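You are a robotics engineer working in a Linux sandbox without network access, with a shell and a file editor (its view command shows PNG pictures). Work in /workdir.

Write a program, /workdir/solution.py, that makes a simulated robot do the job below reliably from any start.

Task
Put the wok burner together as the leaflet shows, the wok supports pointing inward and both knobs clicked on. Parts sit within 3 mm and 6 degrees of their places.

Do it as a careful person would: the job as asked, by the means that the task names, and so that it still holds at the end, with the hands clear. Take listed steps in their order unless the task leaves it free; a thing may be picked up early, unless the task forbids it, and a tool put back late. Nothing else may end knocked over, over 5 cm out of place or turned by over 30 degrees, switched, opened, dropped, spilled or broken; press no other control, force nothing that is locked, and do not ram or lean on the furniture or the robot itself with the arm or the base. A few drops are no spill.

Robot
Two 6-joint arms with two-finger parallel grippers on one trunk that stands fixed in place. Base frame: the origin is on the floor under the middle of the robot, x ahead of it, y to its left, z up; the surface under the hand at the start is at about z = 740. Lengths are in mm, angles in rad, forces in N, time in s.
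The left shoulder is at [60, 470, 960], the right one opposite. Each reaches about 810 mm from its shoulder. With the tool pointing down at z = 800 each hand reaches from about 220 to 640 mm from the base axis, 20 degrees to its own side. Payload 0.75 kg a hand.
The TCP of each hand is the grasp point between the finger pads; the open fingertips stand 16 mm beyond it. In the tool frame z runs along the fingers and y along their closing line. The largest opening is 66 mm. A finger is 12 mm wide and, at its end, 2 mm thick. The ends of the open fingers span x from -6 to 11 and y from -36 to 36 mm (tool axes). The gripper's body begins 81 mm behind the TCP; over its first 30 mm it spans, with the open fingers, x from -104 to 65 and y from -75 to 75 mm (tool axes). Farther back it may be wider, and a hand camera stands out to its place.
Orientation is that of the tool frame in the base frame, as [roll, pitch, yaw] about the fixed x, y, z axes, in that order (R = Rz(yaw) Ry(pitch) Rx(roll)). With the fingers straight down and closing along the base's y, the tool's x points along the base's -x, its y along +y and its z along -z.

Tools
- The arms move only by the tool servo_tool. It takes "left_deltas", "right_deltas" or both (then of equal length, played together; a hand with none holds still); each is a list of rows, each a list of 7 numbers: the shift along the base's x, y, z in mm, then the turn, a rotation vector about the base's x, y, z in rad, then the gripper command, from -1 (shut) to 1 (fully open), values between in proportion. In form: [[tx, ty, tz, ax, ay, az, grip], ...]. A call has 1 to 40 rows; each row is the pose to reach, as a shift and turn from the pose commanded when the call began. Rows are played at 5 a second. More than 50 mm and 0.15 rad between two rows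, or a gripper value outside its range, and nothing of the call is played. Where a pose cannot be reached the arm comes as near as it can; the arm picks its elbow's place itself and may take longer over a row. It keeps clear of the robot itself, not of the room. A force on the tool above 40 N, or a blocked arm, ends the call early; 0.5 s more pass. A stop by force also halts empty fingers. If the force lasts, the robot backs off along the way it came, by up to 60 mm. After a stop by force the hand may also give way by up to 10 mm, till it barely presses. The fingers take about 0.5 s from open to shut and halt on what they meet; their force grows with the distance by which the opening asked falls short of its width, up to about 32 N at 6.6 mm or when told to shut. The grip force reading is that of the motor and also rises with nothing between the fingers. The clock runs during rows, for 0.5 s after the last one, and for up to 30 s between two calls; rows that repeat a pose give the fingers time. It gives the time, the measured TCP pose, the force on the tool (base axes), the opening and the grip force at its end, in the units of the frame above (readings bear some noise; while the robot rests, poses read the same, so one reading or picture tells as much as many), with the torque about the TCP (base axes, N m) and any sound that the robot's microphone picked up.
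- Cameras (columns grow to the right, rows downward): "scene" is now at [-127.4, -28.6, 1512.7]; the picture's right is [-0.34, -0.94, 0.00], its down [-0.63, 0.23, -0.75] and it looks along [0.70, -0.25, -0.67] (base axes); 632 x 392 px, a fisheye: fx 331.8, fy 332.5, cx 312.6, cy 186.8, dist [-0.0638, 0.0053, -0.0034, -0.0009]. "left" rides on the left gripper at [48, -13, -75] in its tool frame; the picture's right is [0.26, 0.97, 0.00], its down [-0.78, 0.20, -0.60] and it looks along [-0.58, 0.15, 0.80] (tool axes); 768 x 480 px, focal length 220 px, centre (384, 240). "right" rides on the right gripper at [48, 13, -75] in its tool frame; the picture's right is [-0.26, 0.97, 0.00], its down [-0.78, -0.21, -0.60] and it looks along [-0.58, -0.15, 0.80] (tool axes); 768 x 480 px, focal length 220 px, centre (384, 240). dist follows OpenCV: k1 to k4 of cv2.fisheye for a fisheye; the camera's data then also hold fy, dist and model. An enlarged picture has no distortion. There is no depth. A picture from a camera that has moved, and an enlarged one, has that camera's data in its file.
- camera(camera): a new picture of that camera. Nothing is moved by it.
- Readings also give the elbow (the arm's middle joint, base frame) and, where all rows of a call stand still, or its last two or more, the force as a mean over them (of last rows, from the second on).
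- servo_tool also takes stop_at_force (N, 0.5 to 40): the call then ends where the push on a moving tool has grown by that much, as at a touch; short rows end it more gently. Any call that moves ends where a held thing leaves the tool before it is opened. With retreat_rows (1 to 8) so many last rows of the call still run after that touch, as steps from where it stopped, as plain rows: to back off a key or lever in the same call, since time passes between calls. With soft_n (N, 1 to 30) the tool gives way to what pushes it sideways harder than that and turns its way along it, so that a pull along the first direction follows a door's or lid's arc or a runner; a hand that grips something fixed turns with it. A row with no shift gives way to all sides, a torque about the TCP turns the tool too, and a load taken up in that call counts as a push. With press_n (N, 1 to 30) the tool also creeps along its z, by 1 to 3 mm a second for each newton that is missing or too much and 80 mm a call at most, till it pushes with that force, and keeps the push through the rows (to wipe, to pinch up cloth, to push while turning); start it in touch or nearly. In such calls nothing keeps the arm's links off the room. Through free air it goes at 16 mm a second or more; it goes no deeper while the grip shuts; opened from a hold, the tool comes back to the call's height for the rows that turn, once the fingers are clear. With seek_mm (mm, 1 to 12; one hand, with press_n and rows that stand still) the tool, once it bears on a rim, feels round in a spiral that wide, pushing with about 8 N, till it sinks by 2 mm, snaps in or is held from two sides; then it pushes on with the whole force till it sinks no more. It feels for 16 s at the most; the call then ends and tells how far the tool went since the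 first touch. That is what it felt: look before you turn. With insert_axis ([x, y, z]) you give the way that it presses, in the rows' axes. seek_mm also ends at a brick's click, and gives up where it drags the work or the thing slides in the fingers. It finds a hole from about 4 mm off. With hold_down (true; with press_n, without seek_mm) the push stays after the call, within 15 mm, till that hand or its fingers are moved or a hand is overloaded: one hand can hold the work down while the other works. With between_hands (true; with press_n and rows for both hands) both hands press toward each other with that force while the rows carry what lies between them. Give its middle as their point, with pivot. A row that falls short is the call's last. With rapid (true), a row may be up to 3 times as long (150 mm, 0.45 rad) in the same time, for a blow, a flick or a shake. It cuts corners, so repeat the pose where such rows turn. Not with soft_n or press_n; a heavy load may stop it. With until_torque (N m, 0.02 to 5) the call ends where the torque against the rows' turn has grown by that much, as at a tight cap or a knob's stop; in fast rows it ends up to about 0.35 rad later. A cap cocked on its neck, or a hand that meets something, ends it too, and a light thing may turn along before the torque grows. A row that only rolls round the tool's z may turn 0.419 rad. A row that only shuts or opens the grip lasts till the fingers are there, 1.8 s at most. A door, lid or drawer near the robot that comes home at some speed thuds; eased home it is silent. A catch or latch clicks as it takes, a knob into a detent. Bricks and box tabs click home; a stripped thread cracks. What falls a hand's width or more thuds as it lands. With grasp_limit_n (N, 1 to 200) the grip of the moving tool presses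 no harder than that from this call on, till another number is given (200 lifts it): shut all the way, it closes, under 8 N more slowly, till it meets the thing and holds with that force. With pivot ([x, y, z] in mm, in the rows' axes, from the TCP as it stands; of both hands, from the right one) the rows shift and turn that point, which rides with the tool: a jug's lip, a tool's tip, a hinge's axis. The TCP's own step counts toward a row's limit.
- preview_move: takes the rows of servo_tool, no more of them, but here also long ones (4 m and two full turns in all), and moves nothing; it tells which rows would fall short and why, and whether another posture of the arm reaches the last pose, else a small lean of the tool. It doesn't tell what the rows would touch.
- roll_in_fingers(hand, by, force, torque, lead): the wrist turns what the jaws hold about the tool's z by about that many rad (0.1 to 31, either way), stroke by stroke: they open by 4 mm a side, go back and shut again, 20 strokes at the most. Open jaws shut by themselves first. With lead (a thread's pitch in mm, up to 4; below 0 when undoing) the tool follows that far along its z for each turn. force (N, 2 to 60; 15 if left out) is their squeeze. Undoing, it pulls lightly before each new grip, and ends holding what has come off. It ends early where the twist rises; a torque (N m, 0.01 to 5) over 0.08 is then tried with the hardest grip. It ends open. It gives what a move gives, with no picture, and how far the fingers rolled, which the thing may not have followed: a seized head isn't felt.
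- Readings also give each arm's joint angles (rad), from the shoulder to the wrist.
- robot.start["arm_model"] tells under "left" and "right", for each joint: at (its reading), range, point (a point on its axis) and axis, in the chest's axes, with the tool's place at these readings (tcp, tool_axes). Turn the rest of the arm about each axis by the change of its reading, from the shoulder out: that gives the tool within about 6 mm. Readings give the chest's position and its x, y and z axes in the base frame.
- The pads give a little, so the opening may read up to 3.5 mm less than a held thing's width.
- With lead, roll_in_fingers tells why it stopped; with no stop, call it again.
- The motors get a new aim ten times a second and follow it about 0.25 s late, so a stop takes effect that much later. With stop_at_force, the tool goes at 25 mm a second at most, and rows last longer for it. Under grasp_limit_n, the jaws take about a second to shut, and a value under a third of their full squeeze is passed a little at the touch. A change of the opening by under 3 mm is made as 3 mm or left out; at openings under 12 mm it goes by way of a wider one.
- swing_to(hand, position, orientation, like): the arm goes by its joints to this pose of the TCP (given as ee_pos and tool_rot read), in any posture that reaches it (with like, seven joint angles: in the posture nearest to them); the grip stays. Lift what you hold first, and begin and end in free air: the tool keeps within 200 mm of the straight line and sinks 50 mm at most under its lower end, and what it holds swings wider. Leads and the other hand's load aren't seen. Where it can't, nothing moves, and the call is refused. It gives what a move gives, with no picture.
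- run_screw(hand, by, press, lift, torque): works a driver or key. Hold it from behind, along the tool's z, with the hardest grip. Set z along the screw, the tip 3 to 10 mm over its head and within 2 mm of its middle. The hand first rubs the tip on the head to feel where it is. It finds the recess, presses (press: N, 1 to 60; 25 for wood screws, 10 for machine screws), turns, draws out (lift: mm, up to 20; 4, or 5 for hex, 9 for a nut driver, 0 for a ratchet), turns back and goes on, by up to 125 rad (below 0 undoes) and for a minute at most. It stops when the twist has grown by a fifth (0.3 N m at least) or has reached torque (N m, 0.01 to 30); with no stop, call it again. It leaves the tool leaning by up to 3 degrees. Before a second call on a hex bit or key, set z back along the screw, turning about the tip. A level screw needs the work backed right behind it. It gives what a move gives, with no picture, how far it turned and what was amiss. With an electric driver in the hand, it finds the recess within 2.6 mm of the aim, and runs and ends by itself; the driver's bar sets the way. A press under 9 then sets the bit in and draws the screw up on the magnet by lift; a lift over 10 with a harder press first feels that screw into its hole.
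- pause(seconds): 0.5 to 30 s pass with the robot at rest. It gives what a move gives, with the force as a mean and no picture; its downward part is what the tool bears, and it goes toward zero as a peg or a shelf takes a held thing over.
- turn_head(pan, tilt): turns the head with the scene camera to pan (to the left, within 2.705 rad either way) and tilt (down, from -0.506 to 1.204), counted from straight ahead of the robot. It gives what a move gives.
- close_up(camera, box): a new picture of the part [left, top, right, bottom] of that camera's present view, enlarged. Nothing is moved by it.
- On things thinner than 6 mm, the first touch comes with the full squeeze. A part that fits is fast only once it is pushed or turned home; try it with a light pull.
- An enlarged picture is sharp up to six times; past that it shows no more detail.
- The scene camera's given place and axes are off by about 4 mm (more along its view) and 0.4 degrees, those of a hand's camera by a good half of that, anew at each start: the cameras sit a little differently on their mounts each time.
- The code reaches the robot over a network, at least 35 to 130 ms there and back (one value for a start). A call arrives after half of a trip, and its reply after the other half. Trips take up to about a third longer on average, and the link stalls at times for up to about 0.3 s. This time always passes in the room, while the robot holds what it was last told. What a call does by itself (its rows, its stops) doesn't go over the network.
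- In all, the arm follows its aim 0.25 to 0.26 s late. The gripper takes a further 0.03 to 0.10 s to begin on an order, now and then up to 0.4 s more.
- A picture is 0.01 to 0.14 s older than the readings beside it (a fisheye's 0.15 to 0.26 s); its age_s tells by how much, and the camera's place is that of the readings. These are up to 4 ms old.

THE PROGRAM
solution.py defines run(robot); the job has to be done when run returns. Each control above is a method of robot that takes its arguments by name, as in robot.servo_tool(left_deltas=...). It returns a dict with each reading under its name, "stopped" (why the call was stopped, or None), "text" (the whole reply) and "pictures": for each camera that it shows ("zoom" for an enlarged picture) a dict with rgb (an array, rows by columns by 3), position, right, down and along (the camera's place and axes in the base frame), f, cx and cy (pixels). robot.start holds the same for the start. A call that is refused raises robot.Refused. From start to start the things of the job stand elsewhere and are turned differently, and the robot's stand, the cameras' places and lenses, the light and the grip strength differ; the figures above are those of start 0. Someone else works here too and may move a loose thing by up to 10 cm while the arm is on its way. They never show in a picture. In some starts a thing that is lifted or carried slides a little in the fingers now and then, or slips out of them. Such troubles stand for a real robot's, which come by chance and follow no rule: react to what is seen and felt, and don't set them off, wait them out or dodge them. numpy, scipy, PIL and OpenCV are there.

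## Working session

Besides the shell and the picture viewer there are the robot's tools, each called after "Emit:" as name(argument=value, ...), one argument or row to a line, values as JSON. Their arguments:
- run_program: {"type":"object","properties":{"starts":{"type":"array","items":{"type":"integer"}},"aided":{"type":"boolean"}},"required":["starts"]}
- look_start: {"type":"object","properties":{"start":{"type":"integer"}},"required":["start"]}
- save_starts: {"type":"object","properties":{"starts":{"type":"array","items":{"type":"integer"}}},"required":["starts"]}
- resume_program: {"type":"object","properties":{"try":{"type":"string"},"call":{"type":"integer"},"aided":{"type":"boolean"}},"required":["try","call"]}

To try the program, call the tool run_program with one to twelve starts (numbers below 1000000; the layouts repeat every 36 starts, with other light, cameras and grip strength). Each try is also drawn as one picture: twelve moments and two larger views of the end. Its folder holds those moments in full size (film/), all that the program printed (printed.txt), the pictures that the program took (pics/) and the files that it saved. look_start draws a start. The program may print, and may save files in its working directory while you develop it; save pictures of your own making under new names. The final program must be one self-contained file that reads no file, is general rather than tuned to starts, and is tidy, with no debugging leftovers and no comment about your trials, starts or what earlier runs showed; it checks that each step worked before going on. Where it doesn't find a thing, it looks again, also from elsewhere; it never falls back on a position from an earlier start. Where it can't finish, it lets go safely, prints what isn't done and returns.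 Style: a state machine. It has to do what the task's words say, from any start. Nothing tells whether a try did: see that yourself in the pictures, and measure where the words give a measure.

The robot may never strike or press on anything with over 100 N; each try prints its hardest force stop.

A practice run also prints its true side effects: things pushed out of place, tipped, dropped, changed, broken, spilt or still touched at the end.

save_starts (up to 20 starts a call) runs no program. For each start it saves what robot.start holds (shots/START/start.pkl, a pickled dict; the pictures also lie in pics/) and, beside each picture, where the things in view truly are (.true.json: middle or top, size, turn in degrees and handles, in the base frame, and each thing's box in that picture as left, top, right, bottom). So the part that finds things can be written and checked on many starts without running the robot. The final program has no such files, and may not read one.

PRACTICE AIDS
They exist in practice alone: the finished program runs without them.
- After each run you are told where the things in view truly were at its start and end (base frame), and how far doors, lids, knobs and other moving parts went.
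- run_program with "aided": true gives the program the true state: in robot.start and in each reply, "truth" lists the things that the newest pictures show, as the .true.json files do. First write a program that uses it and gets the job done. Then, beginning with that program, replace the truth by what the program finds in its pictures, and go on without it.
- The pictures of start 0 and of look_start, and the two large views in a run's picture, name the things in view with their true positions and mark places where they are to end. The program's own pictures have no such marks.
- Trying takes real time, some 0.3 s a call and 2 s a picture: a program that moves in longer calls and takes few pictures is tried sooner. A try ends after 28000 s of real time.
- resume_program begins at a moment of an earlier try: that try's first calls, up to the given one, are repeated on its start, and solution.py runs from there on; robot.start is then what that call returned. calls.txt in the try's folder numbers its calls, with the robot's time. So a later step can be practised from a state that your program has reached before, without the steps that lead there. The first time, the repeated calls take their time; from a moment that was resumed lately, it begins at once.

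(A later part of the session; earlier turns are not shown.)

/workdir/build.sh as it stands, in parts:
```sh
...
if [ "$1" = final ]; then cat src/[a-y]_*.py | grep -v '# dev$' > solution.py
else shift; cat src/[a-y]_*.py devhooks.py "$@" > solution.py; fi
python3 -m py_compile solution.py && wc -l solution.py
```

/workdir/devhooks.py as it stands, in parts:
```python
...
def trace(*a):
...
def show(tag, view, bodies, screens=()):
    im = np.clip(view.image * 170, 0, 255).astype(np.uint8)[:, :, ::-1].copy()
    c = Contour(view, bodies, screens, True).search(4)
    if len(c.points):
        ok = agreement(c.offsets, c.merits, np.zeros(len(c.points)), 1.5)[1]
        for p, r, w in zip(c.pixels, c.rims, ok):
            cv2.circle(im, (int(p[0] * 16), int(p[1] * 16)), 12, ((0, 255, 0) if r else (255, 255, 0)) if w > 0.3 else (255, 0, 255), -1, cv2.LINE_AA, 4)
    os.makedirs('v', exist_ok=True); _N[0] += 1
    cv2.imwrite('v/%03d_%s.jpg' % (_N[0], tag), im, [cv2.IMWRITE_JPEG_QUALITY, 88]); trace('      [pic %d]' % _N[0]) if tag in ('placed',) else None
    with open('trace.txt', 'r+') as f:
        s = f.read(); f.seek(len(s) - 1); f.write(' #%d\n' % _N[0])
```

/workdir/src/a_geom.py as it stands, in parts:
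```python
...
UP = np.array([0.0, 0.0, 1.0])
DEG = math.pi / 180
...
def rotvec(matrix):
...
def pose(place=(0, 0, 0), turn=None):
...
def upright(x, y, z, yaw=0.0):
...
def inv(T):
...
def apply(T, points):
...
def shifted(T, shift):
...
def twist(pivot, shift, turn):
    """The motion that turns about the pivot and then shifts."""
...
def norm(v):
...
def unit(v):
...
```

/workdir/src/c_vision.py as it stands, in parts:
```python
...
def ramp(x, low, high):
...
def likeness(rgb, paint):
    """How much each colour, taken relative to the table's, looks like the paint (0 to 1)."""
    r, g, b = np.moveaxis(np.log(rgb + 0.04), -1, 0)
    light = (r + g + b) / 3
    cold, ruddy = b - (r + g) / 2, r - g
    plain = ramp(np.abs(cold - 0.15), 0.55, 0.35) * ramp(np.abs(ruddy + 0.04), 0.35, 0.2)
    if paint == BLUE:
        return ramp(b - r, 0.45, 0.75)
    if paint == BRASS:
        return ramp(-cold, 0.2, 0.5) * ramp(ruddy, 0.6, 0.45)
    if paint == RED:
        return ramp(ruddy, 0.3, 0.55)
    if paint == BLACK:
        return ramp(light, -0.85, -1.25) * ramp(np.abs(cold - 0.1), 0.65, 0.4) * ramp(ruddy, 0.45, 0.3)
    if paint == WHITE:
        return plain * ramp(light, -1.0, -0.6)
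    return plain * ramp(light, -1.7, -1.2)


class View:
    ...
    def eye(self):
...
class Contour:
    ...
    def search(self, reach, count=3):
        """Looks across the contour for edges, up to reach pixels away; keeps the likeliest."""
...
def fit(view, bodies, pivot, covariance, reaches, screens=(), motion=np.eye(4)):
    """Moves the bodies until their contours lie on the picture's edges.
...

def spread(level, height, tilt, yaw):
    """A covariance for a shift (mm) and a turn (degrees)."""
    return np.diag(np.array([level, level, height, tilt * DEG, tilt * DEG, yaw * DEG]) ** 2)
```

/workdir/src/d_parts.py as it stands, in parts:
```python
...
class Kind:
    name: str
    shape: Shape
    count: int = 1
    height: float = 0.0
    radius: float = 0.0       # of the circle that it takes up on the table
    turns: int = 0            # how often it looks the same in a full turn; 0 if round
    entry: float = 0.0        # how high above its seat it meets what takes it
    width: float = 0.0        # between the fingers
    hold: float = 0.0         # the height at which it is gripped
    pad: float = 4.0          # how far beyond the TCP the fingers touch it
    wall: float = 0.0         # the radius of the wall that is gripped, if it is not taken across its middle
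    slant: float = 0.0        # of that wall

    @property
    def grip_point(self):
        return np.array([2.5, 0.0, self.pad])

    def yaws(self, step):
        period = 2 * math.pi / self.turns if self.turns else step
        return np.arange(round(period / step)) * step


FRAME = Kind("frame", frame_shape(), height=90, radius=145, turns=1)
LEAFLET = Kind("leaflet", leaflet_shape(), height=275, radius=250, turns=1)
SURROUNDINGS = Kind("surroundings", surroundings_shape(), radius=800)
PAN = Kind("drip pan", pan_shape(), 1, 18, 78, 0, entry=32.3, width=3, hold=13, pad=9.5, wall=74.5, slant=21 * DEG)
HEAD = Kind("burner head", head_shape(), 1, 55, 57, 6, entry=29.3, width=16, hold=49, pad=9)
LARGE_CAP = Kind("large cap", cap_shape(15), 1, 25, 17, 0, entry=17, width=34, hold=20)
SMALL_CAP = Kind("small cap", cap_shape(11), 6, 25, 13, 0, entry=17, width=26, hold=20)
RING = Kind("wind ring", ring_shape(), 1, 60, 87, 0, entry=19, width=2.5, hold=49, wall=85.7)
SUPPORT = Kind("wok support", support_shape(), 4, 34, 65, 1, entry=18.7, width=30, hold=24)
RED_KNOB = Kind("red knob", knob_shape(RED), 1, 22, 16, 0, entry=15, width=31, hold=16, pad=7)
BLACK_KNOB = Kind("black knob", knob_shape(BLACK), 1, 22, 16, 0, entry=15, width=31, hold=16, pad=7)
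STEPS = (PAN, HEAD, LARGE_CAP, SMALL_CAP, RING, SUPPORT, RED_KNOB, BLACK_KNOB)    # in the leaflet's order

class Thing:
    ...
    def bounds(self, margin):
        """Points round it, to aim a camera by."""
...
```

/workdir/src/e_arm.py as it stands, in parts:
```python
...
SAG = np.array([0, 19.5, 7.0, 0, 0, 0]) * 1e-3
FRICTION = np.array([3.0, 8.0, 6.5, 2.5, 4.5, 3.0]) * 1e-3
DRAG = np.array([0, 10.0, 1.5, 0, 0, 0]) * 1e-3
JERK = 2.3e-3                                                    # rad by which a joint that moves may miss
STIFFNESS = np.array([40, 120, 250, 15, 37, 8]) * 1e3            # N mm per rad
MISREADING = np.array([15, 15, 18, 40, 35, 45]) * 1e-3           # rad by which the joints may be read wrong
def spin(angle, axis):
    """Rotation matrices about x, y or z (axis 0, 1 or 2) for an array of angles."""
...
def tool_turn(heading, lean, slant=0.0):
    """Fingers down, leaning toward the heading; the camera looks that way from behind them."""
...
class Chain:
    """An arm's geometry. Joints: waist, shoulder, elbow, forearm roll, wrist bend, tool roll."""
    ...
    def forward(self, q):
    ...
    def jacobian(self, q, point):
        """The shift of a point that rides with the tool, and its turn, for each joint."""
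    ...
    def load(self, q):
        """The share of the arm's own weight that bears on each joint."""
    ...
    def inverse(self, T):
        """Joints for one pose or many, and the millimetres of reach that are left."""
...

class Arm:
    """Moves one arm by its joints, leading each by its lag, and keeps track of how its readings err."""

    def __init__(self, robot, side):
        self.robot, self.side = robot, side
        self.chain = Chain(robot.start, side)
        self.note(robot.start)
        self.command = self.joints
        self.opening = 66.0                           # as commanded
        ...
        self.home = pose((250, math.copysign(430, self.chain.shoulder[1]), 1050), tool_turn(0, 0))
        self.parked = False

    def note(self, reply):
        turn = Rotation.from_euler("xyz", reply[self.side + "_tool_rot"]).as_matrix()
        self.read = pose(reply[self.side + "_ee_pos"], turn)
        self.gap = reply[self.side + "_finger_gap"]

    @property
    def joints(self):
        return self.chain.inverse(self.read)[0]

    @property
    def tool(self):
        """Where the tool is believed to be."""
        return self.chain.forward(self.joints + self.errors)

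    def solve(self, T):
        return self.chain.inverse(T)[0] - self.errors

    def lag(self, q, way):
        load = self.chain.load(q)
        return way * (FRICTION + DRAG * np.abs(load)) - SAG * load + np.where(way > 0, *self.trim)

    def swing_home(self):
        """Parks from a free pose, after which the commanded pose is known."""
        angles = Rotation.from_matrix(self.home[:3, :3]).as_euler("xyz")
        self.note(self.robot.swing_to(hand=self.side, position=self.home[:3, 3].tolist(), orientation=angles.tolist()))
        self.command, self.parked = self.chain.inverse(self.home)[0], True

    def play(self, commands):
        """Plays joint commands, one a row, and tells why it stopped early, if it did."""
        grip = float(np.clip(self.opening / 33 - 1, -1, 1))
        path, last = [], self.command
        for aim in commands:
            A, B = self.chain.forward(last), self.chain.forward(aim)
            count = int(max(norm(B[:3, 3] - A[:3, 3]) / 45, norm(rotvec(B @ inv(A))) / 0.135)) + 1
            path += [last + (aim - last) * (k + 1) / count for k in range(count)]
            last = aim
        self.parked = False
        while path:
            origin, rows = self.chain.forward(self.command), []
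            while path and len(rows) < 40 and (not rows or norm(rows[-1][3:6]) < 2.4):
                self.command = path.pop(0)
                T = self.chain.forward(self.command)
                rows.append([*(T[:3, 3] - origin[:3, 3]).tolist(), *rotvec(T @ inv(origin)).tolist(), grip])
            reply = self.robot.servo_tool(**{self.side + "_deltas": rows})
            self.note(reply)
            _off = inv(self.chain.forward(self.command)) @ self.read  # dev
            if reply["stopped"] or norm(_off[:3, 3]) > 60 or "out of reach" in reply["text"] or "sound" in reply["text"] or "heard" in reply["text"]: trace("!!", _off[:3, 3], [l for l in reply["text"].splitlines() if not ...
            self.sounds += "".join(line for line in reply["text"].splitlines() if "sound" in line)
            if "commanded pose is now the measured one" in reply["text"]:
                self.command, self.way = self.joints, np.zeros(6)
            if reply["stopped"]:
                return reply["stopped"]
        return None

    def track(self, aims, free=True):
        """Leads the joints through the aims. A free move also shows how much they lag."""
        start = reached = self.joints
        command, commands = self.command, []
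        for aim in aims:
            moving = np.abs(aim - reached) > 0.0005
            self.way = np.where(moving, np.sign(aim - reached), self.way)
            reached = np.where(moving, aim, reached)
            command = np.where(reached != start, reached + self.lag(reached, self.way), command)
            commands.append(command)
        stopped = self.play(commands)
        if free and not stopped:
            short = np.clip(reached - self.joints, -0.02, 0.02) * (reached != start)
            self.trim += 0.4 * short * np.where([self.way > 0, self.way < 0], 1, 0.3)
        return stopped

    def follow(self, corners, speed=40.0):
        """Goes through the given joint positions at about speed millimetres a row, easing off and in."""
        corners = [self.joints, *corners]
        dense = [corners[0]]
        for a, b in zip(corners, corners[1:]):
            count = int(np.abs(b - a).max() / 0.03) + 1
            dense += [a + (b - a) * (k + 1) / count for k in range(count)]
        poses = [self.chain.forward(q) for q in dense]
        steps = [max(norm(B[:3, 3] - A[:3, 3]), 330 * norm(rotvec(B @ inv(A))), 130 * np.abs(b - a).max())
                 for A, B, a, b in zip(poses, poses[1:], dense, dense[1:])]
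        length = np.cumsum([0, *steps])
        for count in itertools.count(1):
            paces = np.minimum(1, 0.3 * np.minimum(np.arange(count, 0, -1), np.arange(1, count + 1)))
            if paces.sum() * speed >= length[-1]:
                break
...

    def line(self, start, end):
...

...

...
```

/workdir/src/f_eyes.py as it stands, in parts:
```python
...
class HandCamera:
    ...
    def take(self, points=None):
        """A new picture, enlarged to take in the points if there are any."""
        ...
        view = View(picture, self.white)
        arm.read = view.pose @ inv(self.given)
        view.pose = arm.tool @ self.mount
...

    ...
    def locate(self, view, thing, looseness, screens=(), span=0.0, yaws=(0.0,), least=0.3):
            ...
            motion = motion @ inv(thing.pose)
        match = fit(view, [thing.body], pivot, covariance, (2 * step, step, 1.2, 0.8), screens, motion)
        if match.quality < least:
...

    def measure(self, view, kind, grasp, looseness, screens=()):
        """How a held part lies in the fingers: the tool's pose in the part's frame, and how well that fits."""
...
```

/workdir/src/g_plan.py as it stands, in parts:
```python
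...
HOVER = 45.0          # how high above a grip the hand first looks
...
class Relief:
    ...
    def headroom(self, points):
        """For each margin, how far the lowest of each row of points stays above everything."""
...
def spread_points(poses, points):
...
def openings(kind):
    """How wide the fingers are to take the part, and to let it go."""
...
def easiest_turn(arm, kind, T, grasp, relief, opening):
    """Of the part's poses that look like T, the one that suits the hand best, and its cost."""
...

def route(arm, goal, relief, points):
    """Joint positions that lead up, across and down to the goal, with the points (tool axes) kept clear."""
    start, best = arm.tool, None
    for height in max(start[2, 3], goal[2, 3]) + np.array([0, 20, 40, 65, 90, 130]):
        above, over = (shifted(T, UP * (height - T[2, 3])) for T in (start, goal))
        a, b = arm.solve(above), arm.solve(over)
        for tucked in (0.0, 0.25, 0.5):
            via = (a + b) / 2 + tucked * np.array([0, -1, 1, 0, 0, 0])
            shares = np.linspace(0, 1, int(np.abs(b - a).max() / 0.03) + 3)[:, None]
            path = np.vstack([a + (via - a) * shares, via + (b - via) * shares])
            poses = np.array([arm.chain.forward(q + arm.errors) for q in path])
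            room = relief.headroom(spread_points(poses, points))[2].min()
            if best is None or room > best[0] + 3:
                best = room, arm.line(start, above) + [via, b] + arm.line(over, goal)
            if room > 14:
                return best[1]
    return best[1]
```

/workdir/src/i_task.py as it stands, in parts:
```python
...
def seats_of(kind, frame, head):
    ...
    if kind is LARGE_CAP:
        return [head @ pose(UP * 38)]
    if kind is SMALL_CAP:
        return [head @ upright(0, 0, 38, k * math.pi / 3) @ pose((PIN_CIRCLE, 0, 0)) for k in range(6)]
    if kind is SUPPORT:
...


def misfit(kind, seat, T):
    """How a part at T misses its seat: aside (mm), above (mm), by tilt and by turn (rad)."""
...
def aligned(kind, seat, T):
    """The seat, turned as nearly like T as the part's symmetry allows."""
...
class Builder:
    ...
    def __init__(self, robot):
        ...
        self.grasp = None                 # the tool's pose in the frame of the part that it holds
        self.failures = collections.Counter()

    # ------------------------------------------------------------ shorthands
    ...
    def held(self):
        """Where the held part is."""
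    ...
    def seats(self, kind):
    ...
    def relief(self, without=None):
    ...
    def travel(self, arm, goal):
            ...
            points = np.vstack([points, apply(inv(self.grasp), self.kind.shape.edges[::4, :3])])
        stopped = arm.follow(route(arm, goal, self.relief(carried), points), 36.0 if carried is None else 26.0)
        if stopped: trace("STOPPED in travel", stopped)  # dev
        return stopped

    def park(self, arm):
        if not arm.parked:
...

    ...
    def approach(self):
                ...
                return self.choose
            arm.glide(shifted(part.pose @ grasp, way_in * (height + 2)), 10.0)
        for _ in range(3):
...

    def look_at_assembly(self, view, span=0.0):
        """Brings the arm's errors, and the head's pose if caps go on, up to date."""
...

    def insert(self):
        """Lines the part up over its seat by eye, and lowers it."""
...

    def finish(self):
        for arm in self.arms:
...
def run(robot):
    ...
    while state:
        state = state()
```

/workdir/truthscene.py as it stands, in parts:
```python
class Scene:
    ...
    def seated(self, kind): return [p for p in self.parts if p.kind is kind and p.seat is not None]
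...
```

View /workdir/v/m.png

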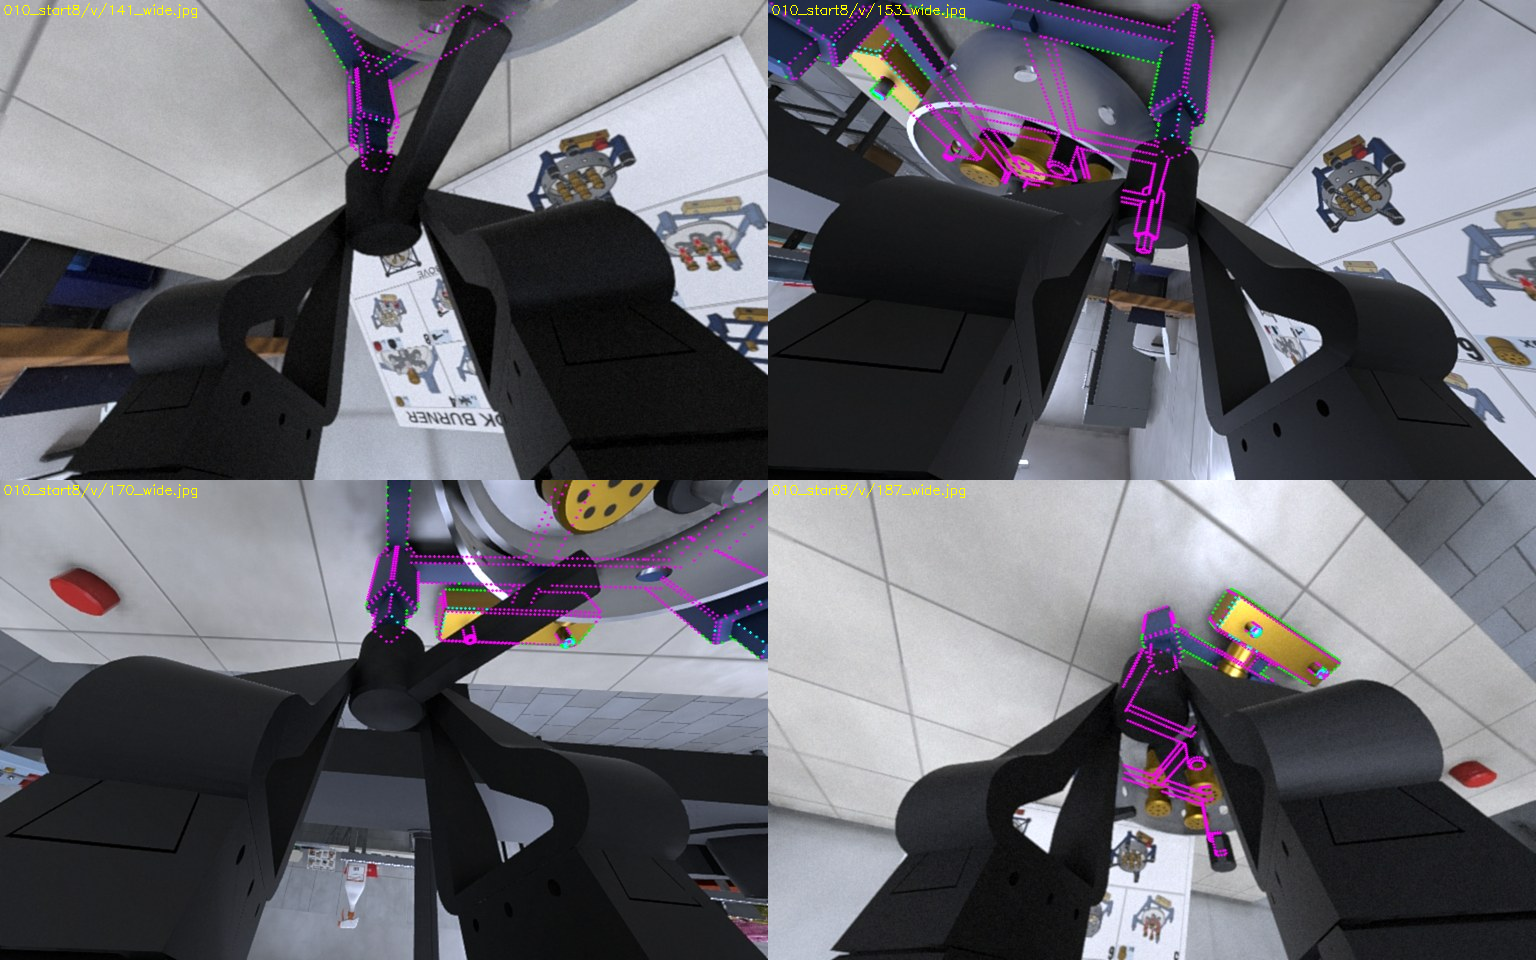

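```bash
cd /workdir; cat > sub.py <<'E'
def sub(f,a,b,n=1):
    s=open(f).read(); assert a in s,(f,a); open(f,'w').write(s.replace(a,b,n))
def between(f,a,b,new):
    s=open(f).read(); i=s.index(a); j=s.index(b,i+1) if b else len(s); open(f,'w').write(s[:i]+new+s[j:])
E
python3 - <<'E'
from sub import *
f='src/e_arm.py'
sub(f,'''JERK = 2.3e-3                                                    # rad by which a joint that moves may miss
''','')
between(f,'class Arm:',None,'''class Blocked(Exception):
    """A move ended early, or far from its aim."""


class Arm:
    """Moves one arm by its joints, leading each by its lag, and keeps track of how its readings err."""

    def __init__(self, robot, side):
        self.robot, self.side = robot, side
        self.chain = Chain(robot.start, side)
        self.note(robot.start)
        self.command = self.joints
        self.opening = 66.0                           # as commanded
        self.way = np.zeros(6)                        # the sense in which each joint moved last
        self.burden = 0.0, np.zeros(3)                # the weight that it bears, and where (tool axes)
        self.trim = np.zeros(6)                       # lag beyond the usual, with this burden
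        self.errors = np.zeros(6)                     # true minus read joint angles
        self.doubt = np.diag(MISREADING ** 2)         # their covariance
        self.heard = ""
        self.home = pose((250, math.copysign(430, self.chain.shoulder[1]), 1050), tool_turn(0, 0))
        self.parked = False

    def note(self, reply):
        turn = Rotation.from_euler("xyz", reply[self.side + "_tool_rot"]).as_matrix()
        self.read = pose(reply[self.side + "_ee_pos"], turn)
        self.gap = reply[self.side + "_finger_gap"]
        self.flipped = reply[self.side + "_joint angles"][5] < 0

    @property
    def joints(self):
        return self.chain.inverse(self.read)[0]

    @property
    def tool(self):
        """Where the tool is believed to be."""
        return self.chain.forward(self.joints + self.errors)

    def solve(self, T):
        return self.chain.inverse(T)[0] - self.errors

    def bear(self, weight, point=np.zeros(3)):
        self.burden, self.trim = (weight, point), np.zeros(6)

    def lag(self, q, way):
        load, (weight, point) = self.chain.load(q), self.burden
        droop = self.chain.jacobian(q, apply(self.chain.forward(q), point))[2] * weight / STIFFNESS
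        return way * (FRICTION + DRAG * np.abs(load)) - SAG * load + droop + self.trim

    def swing_home(self):
        """Parks from a free pose, after which the commanded pose is known."""
        angles = Rotation.from_matrix(self.home[:3, :3]).as_euler("xyz")
        self.note(self.robot.swing_to(hand=self.side, position=self.home[:3, 3].tolist(), orientation=angles.tolist(),
                                      like=list(self.robot.start[self.side + "_joint angles"])))
        self.command, self.parked = self.chain.inverse(self.home)[0], True

    def rows_between(self, a, b):
        """Joint positions after a, up to b, no farther apart than two rows may be."""
        A, B = self.chain.forward(a), self.chain.forward(b)
        if norm(B[:3, 3] - A[:3, 3]) < 48 and norm(rotvec(B @ inv(A))) < 0.145:
            return [b]
        return self.rows_between(a, (a + b) / 2) + self.rows_between((a + b) / 2, b)

    def play(self, commands):
        """Plays joint commands, one a row."""
        grip = float(np.clip(self.opening / 33 - 1, -1, 1))
        path = [q for a, b in zip([self.command, *commands], commands) for q in self.rows_between(a, b)]
        self.parked = False
        while path:
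            origin, rows = self.chain.forward(self.command), []
            while path and len(rows) < 40 and (not rows or norm(rows[-1][3:6]) < 2.4):
                self.command = path.pop(0)
                T = self.chain.forward(self.command)
                rows.append([*(T[:3, 3] - origin[:3, 3]).tolist(), *rotvec(T @ inv(origin)).tolist(), grip])
            reply = self.robot.servo_tool(**{self.side + "_deltas": rows})
            self.note(reply)
            trace_reply(self, reply)  # dev
            self.heard += reply["text"]
            if "commanded pose is now the measured one" in reply["text"]:
                self.command, self.way = self.joints, np.zeros(6)
            if reply["stopped"] or "out of reach" in reply["text"]:
                raise Blocked(reply["stopped"] or "out of reach")

    def track(self, aims):
        """Leads the joints through the aims, and tells by how much they fell short of the last."""
        start = reached = self.joints
        command, commands = self.command, []
        for aim in aims:
            moving = np.abs(aim - reached) > 0.0005
            self.way = np.where(moving, np.sign(aim - reached), self.way)
            reached = np.where(moving, aim, reached)
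            command = np.where(reached != start, reached + self.lag(reached, self.way), command)
            commands.append(command)
        self.play(commands)
        log_move(self, start, reached, len(aims))  # dev
        return reached - self.joints

    def follow(self, corners, speed=40.0):
        """Goes through the given joint positions at about speed millimetres a row, easing off and in."""
        corners = [self.joints, *corners]
        dense = [corners[0]]
        for a, b in zip(corners, corners[1:]):
            count = int(np.abs(b - a).max() / 0.03) + 1
            dense += [a + (b - a) * (k + 1) / count for k in range(count)]
        poses = [self.chain.forward(q) for q in dense]
        steps = [max(norm(B[:3, 3] - A[:3, 3]), 330 * norm(rotvec(B @ inv(A))), 130 * np.abs(b - a).max())
                 for A, B, a, b in zip(poses, poses[1:], dense, dense[1:])]
        length = np.cumsum([0, *steps])
        for count in itertools.count(1):
            paces = np.minimum(1, 0.3 * np.minimum(np.arange(count, 0, -1), np.arange(1, count + 1)))
            if paces.sum() * speed >= length[-1]:
                break
        marks = np.cumsum(paces) / paces.sum() * length[-1]
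        self.track(np.array([np.interp(marks, length, column) for column in np.array(dense).T]).T)
        if norm(self.read[:3, 3] - poses[-1][:3, 3]) > 20 or self.flipped:
            raise Blocked("fell short")

    def line(self, start, end):
        """Joint positions along a straight move of the tool. Where the wrist would straighten, it stays as it is."""
        turn, shift = rotvec(end @ inv(start)), end[:3, 3] - start[:3, 3]
        count = int(max(norm(shift) / 8, norm(turn) / 0.04)) + 1
        path, stiff = [self.solve(start)], False
        for share in (np.arange(count) + 1) / count:
            q = self.solve(twist(start[:3, 3], shift * share, turn * share) @ start)
            stiff = stiff or q[4] < min(0.2, path[-1][4])
            path.append(np.r_[q[:3], path[-1][3:]] if stiff else q)
        return path

    def glide(self, goal, speed=10.0):
        self.follow(self.line(self.tool, goal), speed)

    def nudge(self, goal, pace=2.0, free=False):
        """A short, slow move. One through free air also shows how much the joints lag."""
        start, aim = self.joints, self.solve(goal)
        count = int(norm(goal[:3, 3] - self.tool[:3, 3]) / pace) + 1
        short = self.track([start + (aim - start) * (k + 1) / count for k in range(count)])
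        if free:
            self.trim = self.trim + 0.3 * np.clip(short, -0.012, 0.012)

    def push(self, force, point, rows=4):
        """Adds a force (N, base axes) at a point to what the tool exerts."""
        step = self.chain.jacobian(self.joints + self.errors, point)[:3].T @ force / STIFFNESS
        self.play([self.command + step * (k + 1) / rows for k in range(rows)])

    def fingers(self, opening, rows=3):
        self.opening = opening
        self.play([self.command] * rows)
''')
f='src/g_plan.py'
between(f,'def route(',None,'''def route(arm, goal, relief, points):
    """Joint positions that lead up, across and down to the goal, with the points (tool axes) kept clear."""
    start, best = arm.tool, None
    for height in max(start[2, 3], goal[2, 3]) + np.array([0, 20, 40, 65, 90, 130]):
        up, down = (arm.line(T, shifted(T, UP * (height - T[2, 3]))) for T in (start, goal))
        a, b = up[-1], down[-1]
        for tucked in (0.0, 0.25, 0.5):
            via = (a + b) / 2 + tucked * np.array([0, -1, 1, 0, 0, 0])
            shares = np.linspace(0, 1, int(np.abs(b - a).max() / 0.03) + 3)[:, None]
            path = np.vstack([a + (via - a) * shares, via + (b - via) * shares])
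            poses = np.array([arm.chain.forward(q + arm.errors) for q in path])
            room = relief.headroom(spread_points(poses, points))[2].min()
            if best is None or room > best[0] + 3:
                best = room, up + [via] + down[::-1]
            if room > 14:
                return best[1]
    trace("route room", best[0])  # dev
    return best[1]
''')
f='src/f_eyes.py'
between(f,'    def measure(',None,'''    def measure(self, view, kind, grasp, screens=()):
        """How a held part lies in the fingers: the tool's pose in the part's frame, and how well that fits.

        If it is not where it was, it may have slid down or swung about the line between the pads."""
        tool = self.arm.tool
        part, pivot = tool @ inv(grasp), apply(tool, kind.grip_point)
        bodies, screens = [(kind.shape, part)], [self.fingers, *screens]
        log_fit("hold", view, bodies, screens, pivot=pivot, tool=tool)  # dev
        best = fit(view, bodies, pivot, spread(0.8, 0.8, 1.2, 1.2), (2, 1.2, 0.8), screens)
        if best.quality < 0.62:
            starts = [twist(pivot, -UP * slide, tool[:3, 1] * swing * DEG)
                      for slide in (0, 4, 8, -3) for swing in (0, -7, 7, -14, 14, -22, 22)]
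            other = search(view, bodies, pivot, spread(1.5, 2, 3, 3), starts, screens)
            best = other if other.quality > best.quality + 0.08 else best
        return inv(best.motion @ part) @ tool, best.quality
''')
sub(f,'''        match = fit(view, [thing.body], pivot, covariance, (2''','''        log_fit("locate", view, [thing.body], screens, pivot=pivot, covariance=covariance, motion=motion, step=step)  # dev
        match = fit(view, [thing.body], pivot, covariance, (2''')
sub(f,'''        arm.read = view.pose''','''        view.meta = {k: picture[k] for k in ("position", "f", "cx", "cy")}, self.white  # dev
        arm.read = view.pose''')
f='src/c_vision.py'
sub(f,'''def spread(''','''def search(view, bodies, pivot, covariance, starts, screens=(), keep=4):
    """Fits roughly from each of the starting motions and finely from the likeliest; gives the best match."""
    def fit_from(start, reaches):
        match = fit(view, [(shape, start @ T) for shape, T in bodies], apply(start, pivot), covariance, reaches, screens)
        return match._replace(motion=match.motion @ start)

    rough = sorted((fit_from(start, (3.5,)) for start in starts), key=lambda match: -match.quality)
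    return max((fit_from(match.motion, (2.5, 1.2, 0.8)) for match in rough[:keep]), key=lambda match: match.quality)


def spread(''')
sub(f,'''        return ramp(b - r, 0.45, 0.75)''','''        return ramp(b - r + 0.3 * ramp(light, -1.6, -2.5), 0.45, 0.75)''')
f='src/d_parts.py'
sub(f,'''    width: float = 0.0 ''','''    weight: float = 0.0       # N
    width: float = 0.0 ''')
sub(f,'entry=32.3,','entry=32.3, weight=1.5,'); sub(f,'entry=29.3,','entry=29.3, weight=2.5,'); sub(f,'entry=19,','entry=10, weight=1.5,')
sub(f,'entry=17, width=34','entry=16, weight=0.5, width=34'); sub(f,'entry=17, width=26','entry=16, weight=0.3, width=26'); sub(f,'entry=18.7,','entry=18, weight=0.7,')
f='src/i_task.py'
sub(f,'pose(UP * 38)','pose(UP * 38.9)'); sub(f,'upright(0, 0, 38, k','upright(0, 0, 38.9, k')
sub(f,'''        self.failures = collections.Counter()
''','''        self.misses = 0                   # how often the held part has failed to go on
        self.failures = collections.Counter()
''')
between(f,'        stopped = arm.follow(route(arm, goal','    def park','''        arm.follow(route(arm, goal, self.relief(carried), points), 36.0 if carried is None else 26.0)

''')
between(f,'            arm.glide(shifted(part.pose @ grasp, way_in * (height','    def look_at_assembly','''            arm.glide(shifted(part.pose @ grasp, way_in * (height + 2)))
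        for _ in range(3):
            goal = part.pose @ grasp
            if norm(apply(arm.tool, part.kind.grip_point) - apply(goal, part.kind.grip_point)) < 1.8:
                break
            arm.nudge(goal, free=True)
        trace("at grasp", (inv(goal) @ arm.tool)[:3, 3])  # dev
        return self.grip

    def way_in(self, tool):
        """The direction from a grip back along the surface that is gripped."""
        return unit(UP - tool[:3, 1] * tool[2, 1]) if self.kind.slant else UP

    def grip(self):
        arm, part, kind = self.arm, self.part, self.kind
        arm.fingers(0)
        if not self.pinches():
            return self.drop_out
        self.grasp = inv(part.pose) @ arm.tool
        self.grasp = self.grasp @ pose((0, apply(inv(self.grasp), apply(self.plan.grasp, kind.grip_point))[1], 0))
        arm.bear(kind.weight, apply(inv(self.grasp), UP * kind.height / 2))
        arm.glide(shifted(arm.tool, UP * 30))
        if not self.check_hold(self.camera.take(Thing(kind, self.held).bounds(10))):
            return self.drop_out
        self.misses = 0
        return self.carry

    def pinches(self):
        """Whether the fingers are about as far apart as the part is wide."""
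        return max(self.kind.width - 7, 0.7) < self.arm.gap < self.kind.width + 4

    def check_hold(self, view):
        """Measures anew how the part lies in the fingers; false if it is no longer there."""
        screens = [thing.body for thing in self.scene.things if thing.seat is not None or thing is self.scene.frame]
        grasp, quality = self.camera.measure(view, self.kind, self.grasp, screens)
        change = self.grasp @ inv(grasp)  # dev
        trace("  hold", quality, "gap", self.arm.gap, change[:3, 3], np.degrees(rotvec(change)))  # dev
        if quality > 0.4:
            self.grasp = grasp
        show("hold", view, [(self.kind.shape, self.held)] + ([t.body for t in self.scene.seated(HEAD)] if self.kind in (SMALL_CAP, LARGE_CAP) else [self.scene.frame.body]), [self.camera.fingers] + screens)  # dev
        return self.pinches()

    def drop_out(self):
        trace("DROP OUT gap", self.arm.gap)  # dev
        self.failures[self.kind] += 1
        self.let_go()
        self.scene.stale = True
        return self.choose

    def carry(self):
        plan, kind = self.plan, self.kind
        target = plan.spot if plan.seat is None else self.seats(kind)[plan.seat]
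        if plan.seat is not None or not kind.turns:
            target, cost = easiest_turn(self.arm, kind, target, self.grasp, self.relief(self.part), openings(kind)[1])
            trace("carry cost", cost)  # dev
        if plan.seat is None:
            plan.spot = target
            self.travel(self.arm, shifted(target, UP * 25) @ self.grasp)
            return self.set_down
        self.travel(self.arm, shifted(target, UP * (kind.entry + 18)) @ self.grasp)
        view = self.camera.take()
        self.look_at_assembly(view, 12)
        show("wide", view, [self.scene.frame.body], [self.camera.fingers, (kind.shape, self.held)] + self.screens(self.scene.frame, self.part))  # dev
        return self.line_up

    def set_down(self):
        arm, spot = self.arm, self.plan.spot
        arm.glide(shifted(spot, UP * 8) @ self.grasp, 8.0)
        arm.nudge(shifted(spot, UP * -2) @ self.grasp)
        trace("set down", (inv(spot) @ self.held)[:3, 3])  # dev
        self.part.pose = spot
        self.let_go()
        return self.choose

    def let_go(self):
        arm = self.arm
        arm.fingers(openings(self.kind)[1])
        arm.bear(0.0)
        self.grasp = None
        arm.glide(shifted(arm.tool, self.way_in(arm.tool) * HOVER))

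''')
between(f,'    def insert(self):','    def finish(self):','''    @property
    def seat(self):
        """The pose at which the held part is to end."""
        return aligned(self.kind, self.seats(self.kind)[self.plan.seat], self.held)

    def sight(self):
        """Looks at the held part and its seat in one picture; false if the part is gone."""
        kind = self.kind
        view = self.camera.take(np.vstack([Thing(kind, self.held).bounds(8), Thing(kind, self.seat).bounds(20)]))
        self.look_at_assembly(view)
        return self.check_hold(view)

    def line_up(self):
        """Brings the part right over its seat, by eye."""
        kind = self.kind
        for _ in range(6):
            if not self.sight():
                return self.drop_out
            aside, height, tilt, turn = misfit(kind, self.seat, self.held)
            trace("line up", (inv(self.seat) @ self.held)[:3, 3], "tilt", tilt / DEG, "turn", turn / DEG)  # dev
            if aside < 1.7 and height < kind.entry + 7 and max(tilt, turn) < 2 * DEG:
                break
            self.arm.nudge(self.seat @ pose(UP * (kind.entry + 4)) @ self.grasp, 3.0, height > kind.entry + 1)
        return self.lower

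    def lower(self):
        """Lowers the part in short steps, so that it bears only lightly on whatever stops it."""
        arm, kind, seat = self.arm, self.kind, self.seat
        spiral = 0.7 * math.sqrt(max(self.misses - 1, 0)) * spin(2.4 * self.misses, 2)[:, 0]
        height, stalls = kind.entry, 0
        while height > 1.5 and stalls < 2:
            aim = max(height - (7 if height > kind.entry - 10 else 12), -3)
            arm.nudge(seat @ pose(spiral + UP * aim) @ self.grasp)
            now = misfit(kind, seat, self.held)[1]
            trace("lower", aim, (inv(seat) @ self.held)[:3, 3])  # dev
            height, stalls = min(now, height), 0 if now < height - 2.5 else stalls + 1
        if not self.sight():
            return self.drop_out
        aside, height, tilt, _ = misfit(kind, self.seat, self.held)
        trace("lowered", (inv(self.seat) @ self.held)[:3, 3], "tilt", tilt / DEG)  # dev
        if kind in KNOBS and height < kind.entry - 3 and aside < 2:
            return self.press
        if height < kind.entry - 7 and aside < 2.5:
            return self.release
        self.misses += 1
        arm.glide(shifted(arm.tool, UP * (kind.entry + 6 - height)), 4.0)
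        return self.line_up if self.misses < 8 else self.release

    def press(self):
        arm = self.arm
        arm.heard = ""
        for k in range(6):  # dev
            arm.push(-UP * 5, self.held[:3, 3])  # dev
            trace("push", (inv(self.seat) @ self.held)[:3, 3], arm.last["%s_force" % arm.side])  # dev
            if "click" in arm.heard: break  # dev
        self.sight()  # dev
        trace("pressed", (inv(self.seat) @ self.held)[:3, 3])  # dev
        arm.push(UP * 5 * (k + 1), self.held[:3, 3])  # dev
        return self.release

    def release(self):
        part, camera = self.part, self.camera
        part.pose = self.seat
        self.let_go()
        self.look_at_assembly(camera.take())
        view = camera.take(part.bounds(12))
        self.look_at_assembly(view)
        part.pose = aligned(part.kind, self.seats(part.kind)[self.plan.seat], part.pose)
        log_fit("placed", view, [part.body], [camera.fingers] + self.screens(part), pivot=part.middle)  # dev
        match = fit(view, [part.body], part.middle, spread(1, 2, 1.5, 4), (4, 2.5, 1.2, 0.8), [camera.fingers] + self.screens(part))
        part.pose, part.seat = match.motion @ part.pose, self.plan.seat
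        seat = aligned(part.kind, self.seats(part.kind)[part.seat], part.pose)
        trace("placed", match.quality, (inv(seat) @ part.pose)[:3, 3], np.degrees(rotvec(inv(seat) @ part.pose)))  # dev
        show("placed", view, [part.body], [camera.fingers] + self.screens(part))  # dev
        return self.choose

    def back_off(self):
        """After a move that was cut short: up and away, and then on with what the hand still holds."""
        for arm in self.arms:
            if not arm.parked:
                if arm.flipped:
                    arm.swing_home()
                else:
                    arm.glide(shifted(arm.tool, UP * 40))
        self.failures[self.kind] += 1
        if self.failures[self.kind] > 3 + self.kind.count:
            return None
        if self.grasp is None:
            self.scene.stale = True
            return self.choose
        return self.carry if self.pinches() else self.drop_out

''')
sub(f,'''        state = state()''','''        try:
            state = state()
        except Blocked as why:
            trace("BLOCKED", state.__name__, str(why))  # dev
            state = builder.back_off if state != builder.back_off else None
    flush_logs()  # dev''')
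sub('src/d_parts.py','''STEPS = (''','''KNOBS = RED_KNOB, BLACK_KNOB
STEPS = (''')
open('devhooks.py','a').write('''
_LOG = {'moves': [], 'fits': []}
def trace_reply(arm, reply):
    arm.last = reply
    extra = [l for l in reply["text"].splitlines() if not l.startswith(("left_", "right_", "chest", "head", "t:", "left joints allow", "right joints allow"))]
    if extra: trace("!!", *extra)
def log_move(arm, start, aim, rows):
    import sys
    _LOG['moves'].append(dict(side=arm.side, start=start, aim=aim, end=arm.joints, cmd=arm.command, way=arm.way, burden=arm.burden, trim=arm.trim, rows=rows, by=[sys._getframe(k).f_code.co_name for k in (2, 3, 4)]))
def _name(shape):
    return next((k.name for k in (FRAME, LEAFLET, *STEPS) if k.shape is shape), None) or float(np.abs(shape.edges[:, 1]).min() * 2)
def log_fit(tag, view, bodies, screens, **more):
    _LOG['fits'].append(dict(tag=tag, n=_N[0] + 1, meta=view.meta, pose=view.pose, bodies=[(_name(s), T) for s, T in bodies], screens=[(_name(s), T) for s, T in screens], **more))
    if tag == 'placed': flush_logs()
def flush_logs():
    pickle.dump(_LOG, open('log.pkl', 'wb'))
''')
sub('devhooks.py',"; trace('      [pic %d]' % _N[0]) if tag in ('placed',) else None","")
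E
cat > tr.sh <<'E'
#!/bin/bash
# compact trace: one line per part
for r in "$@"; do echo; echo -n "#### $r"; grep -v -E "assembly|  frame|  head" runs/$r/trace.txt | sed -E 's/ +/ /g; s/\[ /[/g; s/ \]/]/g' | awk '
/^==/{printf "\n%s", $0; next}
/^calibrate/{printf " %s", $3; next}
/^look/{printf " L%s", $2; if($2<0.5) printf "%s",$NF; next}
/^at grasp/{next}
/^ hold/{printf " h%s", $2; if($2<0.5) printf "%s",$NF; next}
/^carry/{printf " c%s", $3; next}
/^line up/{printf " ^%s,%s,%s", $3,$4,$5; next}
/^lower /{printf " v%s", $5; next}
{printf " | %s", substr($0,1,220)}' | tr -d '[]' | sed 's/ spot None//; s/ 0\./ ./g; s/L0\./L./g; s/h0\./h./g'; done; echo
E
chmod +x tr.sh; ./build.sh dev truthscene.py
```

```text
1575 solution.py
```

Emit:
run_program(
  starts=[4,8,9],
  aided=true,
)

```text
start 4: the program ran to its end; ended at 177 s after 104 calls; force stops 0; side effects: none; picture: runs/012_start4/film.png
truly, at the start (base frame, mm): enamel drip pan middle [576.0, -464.0, 749.0], turned 2.0 degrees; burner head middle [264.0, 171.0, 767.0], turned 126.0 degrees; small flame cap middle [384.0, -299.0, 752.0], turned 114.0 degrees; small flame cap middle [293.0, -449.0, 752.0], turned -141.0 degrees; small flame cap middle [304.0, -217.0, 752.0], turned 56.0 degrees; small flame cap middle [229.0, 29.0, 752.0], turned 155.0 degrees; small flame cap middle [392.0, -218.0, 752.0], turned -38.0 degrees; small flame cap middle [495.0, -259.0, 752.0], turned 5.0 degrees; large flame cap middle [268.0, -366.0, 752.0], turned -13.0 degrees; wind ring middle [449.0, 198.0, 770.0], turned -92.0 degrees; wok support middle [412.0, -515.0, 757.0], turned 7.0 degrees; wok support middle [388.0, -421.0, 757.0], turned -59.0 degrees; wok support middle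 [589.0, 354.0, 757.0], turned -72.0 degrees; wok support middle [392.0, 413.0, 757.0], turned -50.0 degrees; red valve knob middle [260.0, 318.0, 751.0], turned 30.0 degrees; black valve knob middle [624.0, 216.0, 751.0], turned -1.0 degrees
truly, at the end (base frame, mm): enamel drip pan middle [407.0, -45.0, 773.0], turned 49.0 degrees; burner head middle [407.0, -45.0, 794.0], turned -150.0 degrees; small flame cap middle [384.0, -299.0, 752.0], turned 114.0 degrees; small flame cap middle [293.0, -449.0, 752.0], turned -141.0 degrees; small flame cap middle [304.0, -217.0, 752.0], turned 56.0 degrees; small flame cap middle [229.0, 29.0, 752.0], turned 155.0 degrees; small flame cap middle [392.0, -218.0, 752.0], turned -38.0 degrees; large flame cap middle [407.0, -45.0, 818.0], turned 130.0 degrees; wind ring middle [449.0, 198.0, 770.0], turned -92.0 degrees; wok support middle [388.0, -421.0, 757.0], turned -59.0 degrees; wok support middle [589.0, 354.0, 757.0], turned -72.0 degrees; wok support middle [392.0, 413.0, 757.0], turned -50.0 degrees; red valve knob middle [260.0, 318.0, 751.0], turned 30.0 degrees; black valve knob middle [624.0, 216.0, 751.0], turned -1.0 degrees; burner frame middle [390.0, -45.0, 785.0], turned -90.0 degrees

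start 8: the program ran to its end; ended at 591 s after 391 calls; force stops 0; side effects: none; picture: runs/012_start8/film.png
truly, at the start (base frame, mm): enamel drip pan middle [529.0, -209.0, 749.0], turned -96.0 degrees; burner head middle [379.0, 257.0, 767.0], turned -179.0 degrees; small flame cap middle [280.0, -1.0, 752.0], turned -118.0 degrees; small flame cap middle [401.0, -245.0, 752.0], turned 106.0 degrees; small flame cap middle [352.0, -216.0, 752.0], turned -139.0 degrees; small flame cap middle [339.0, -146.0, 752.0], turned -152.0 degrees; small flame cap middle [377.0, -446.0, 752.0], turned 77.0 degrees; large flame cap middle [482.0, -389.0, 752.0], turned 179.0 degrees; wind ring middle [574.0, 335.0, 770.0], turned 178.0 degrees; wok support middle [362.0, -310.0, 757.0], turned -153.0 degrees; wok support middle [603.0, -340.0, 757.0], turned -23.0 degrees; wok support middle [398.0, 452.0, 757.0], turned -141.0 degrees; wok support middle [652.0, 490.0, 757.0], turned -26.0 degrees; red valve knob middle [339.0, 367.0, 751.0], turned 84.0 degrees; black valve knob middle [425.0, 369.0, 751.0], turned -114.0 degrees; burner frame middle [440.0, 5.0, 785.0], turned -90.0 degrees
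truly, at the end (base frame, mm): enamel drip pan middle [457.0, 5.0, 773.0], turned -54.0 degrees; burner head middle [456.0, 5.0, 794.0], turned -148.0 degrees; small flame cap middle [496.0, -17.0, 818.0], turned -55.0 degrees; small flame cap middle [455.0, 50.0, 818.0], turned -144.0 degrees; small flame cap middle [416.0, 26.0, 818.0], turned 167.0 degrees; small flame cap middle [495.0, 29.0, 818.0], turned 127.0 degrees; small flame cap middle [458.0, -42.0, 818.0], turned -149.0 degrees; small flame cap middle [417.0, -20.0, 818.0], turned 26.0 degrees; large flame cap middle [456.0, 5.0, 818.0], turned -79.0 degrees; wind ring middle [456.0, 7.0, 794.0], turned 113.0 degrees; wok support middle [362.0, -310.0, 757.0], turned -153.0 degrees; wok support middle [529.0, 78.0, 827.0], turned 45.0 degrees; wok support middle [383.0, 78.0, 827.0], turned 136.0 degrees; red valve knob middle [339.0, 367.0, 751.0], turned 84.0 degrees; black valve knob middle [425.0, 369.0, 751.0], turned -114.0 degrees; burner frame middle [440.0, 5.0, 785.0], turned -90.0 degrees

start 9: the program ran to its end; ended at 488 s after 307 calls; force stops 0; side effects: none; picture: runs/012_start9/film.png
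truly, at the start (base frame, mm): enamel drip pan middle [632.0, -242.0, 749.0], turned -100.0 degrees; burner head middle [391.0, 204.0, 767.0], turned -80.0 degrees; small flame cap middle [507.0, -362.0, 752.0], turned 5.0 degrees; small flame cap middle [447.0, -231.0, 752.0], turned 71.0 degrees; small flame cap middle [331.0, -212.0, 752.0], turned -146.0 degrees; small flame cap middle [317.0, -88.0, 752.0], turned 90.0 degrees; small flame cap middle [322.0, 86.0, 752.0], turned -176.0 degrees; small flame cap middle [394.0, -234.0, 752.0], turned -111.0 degrees; large flame cap middle [390.0, -322.0, 752.0], turned -52.0 degrees; wind ring middle [586.0, 263.0, 770.0], turned -86.0 degrees; wok support middle [473.0, -418.0, 757.0], turned 15.0 degrees; wok support middle [620.0, -426.0, 757.0], turned -118.0 degrees; wok support middle [577.0, 486.0, 757.0], turned 94.0 degrees; wok support middle [369.0, 330.0, 757.0], turned -3.0 degrees; red valve knob middle [410.0, 484.0, 751.0], turned 140.0 degrees; black valve knob middle [496.0, 404.0, 751.0], turned 114.0 degrees
truly, at the end (base frame, mm): enamel drip pan middle [507.0, 5.0, 773.0], turned -90.0 degrees; burner head middle [506.0, 5.0, 794.0], turned -153.0 degrees; small flame cap middle [544.0, -20.0, 818.0], turned 138.0 degrees; small flame cap middle [467.0, 30.0, 819.0], turned 149.0 degrees; small flame cap middle [465.0, -16.0, 819.0], turned 138.0 degrees; small flame cap middle [508.0, 51.0, 818.0], turned 104.0 degrees; small flame cap middle [547.0, 26.0, 818.0], turned 105.0 degrees; small flame cap middle [504.0, -41.0, 818.0], turned -157.0 degrees; large flame cap middle [506.0, 5.0, 818.0], turned 52.0 degrees; wind ring middle [507.0, 4.0, 794.0], turned -151.0 degrees;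 wok support middle [433.0, -68.0, 827.0], turned -135.0 degrees; wok support middle [620.0, -426.0, 757.0], turned -118.0 degrees; wok support middle [434.0, 78.0, 827.0], turned 135.0 degrees; wok support middle [369.0, 330.0, 757.0], turned -3.0 degrees; red valve knob middle [410.0, 484.0, 751.0], turned 140.0 degrees; black valve knob middle [496.0, 404.0, 751.0], turned 114.0 degrees
not done: 2 x wok support
not done: 1 x red knob
not done: 1 x black knob
```

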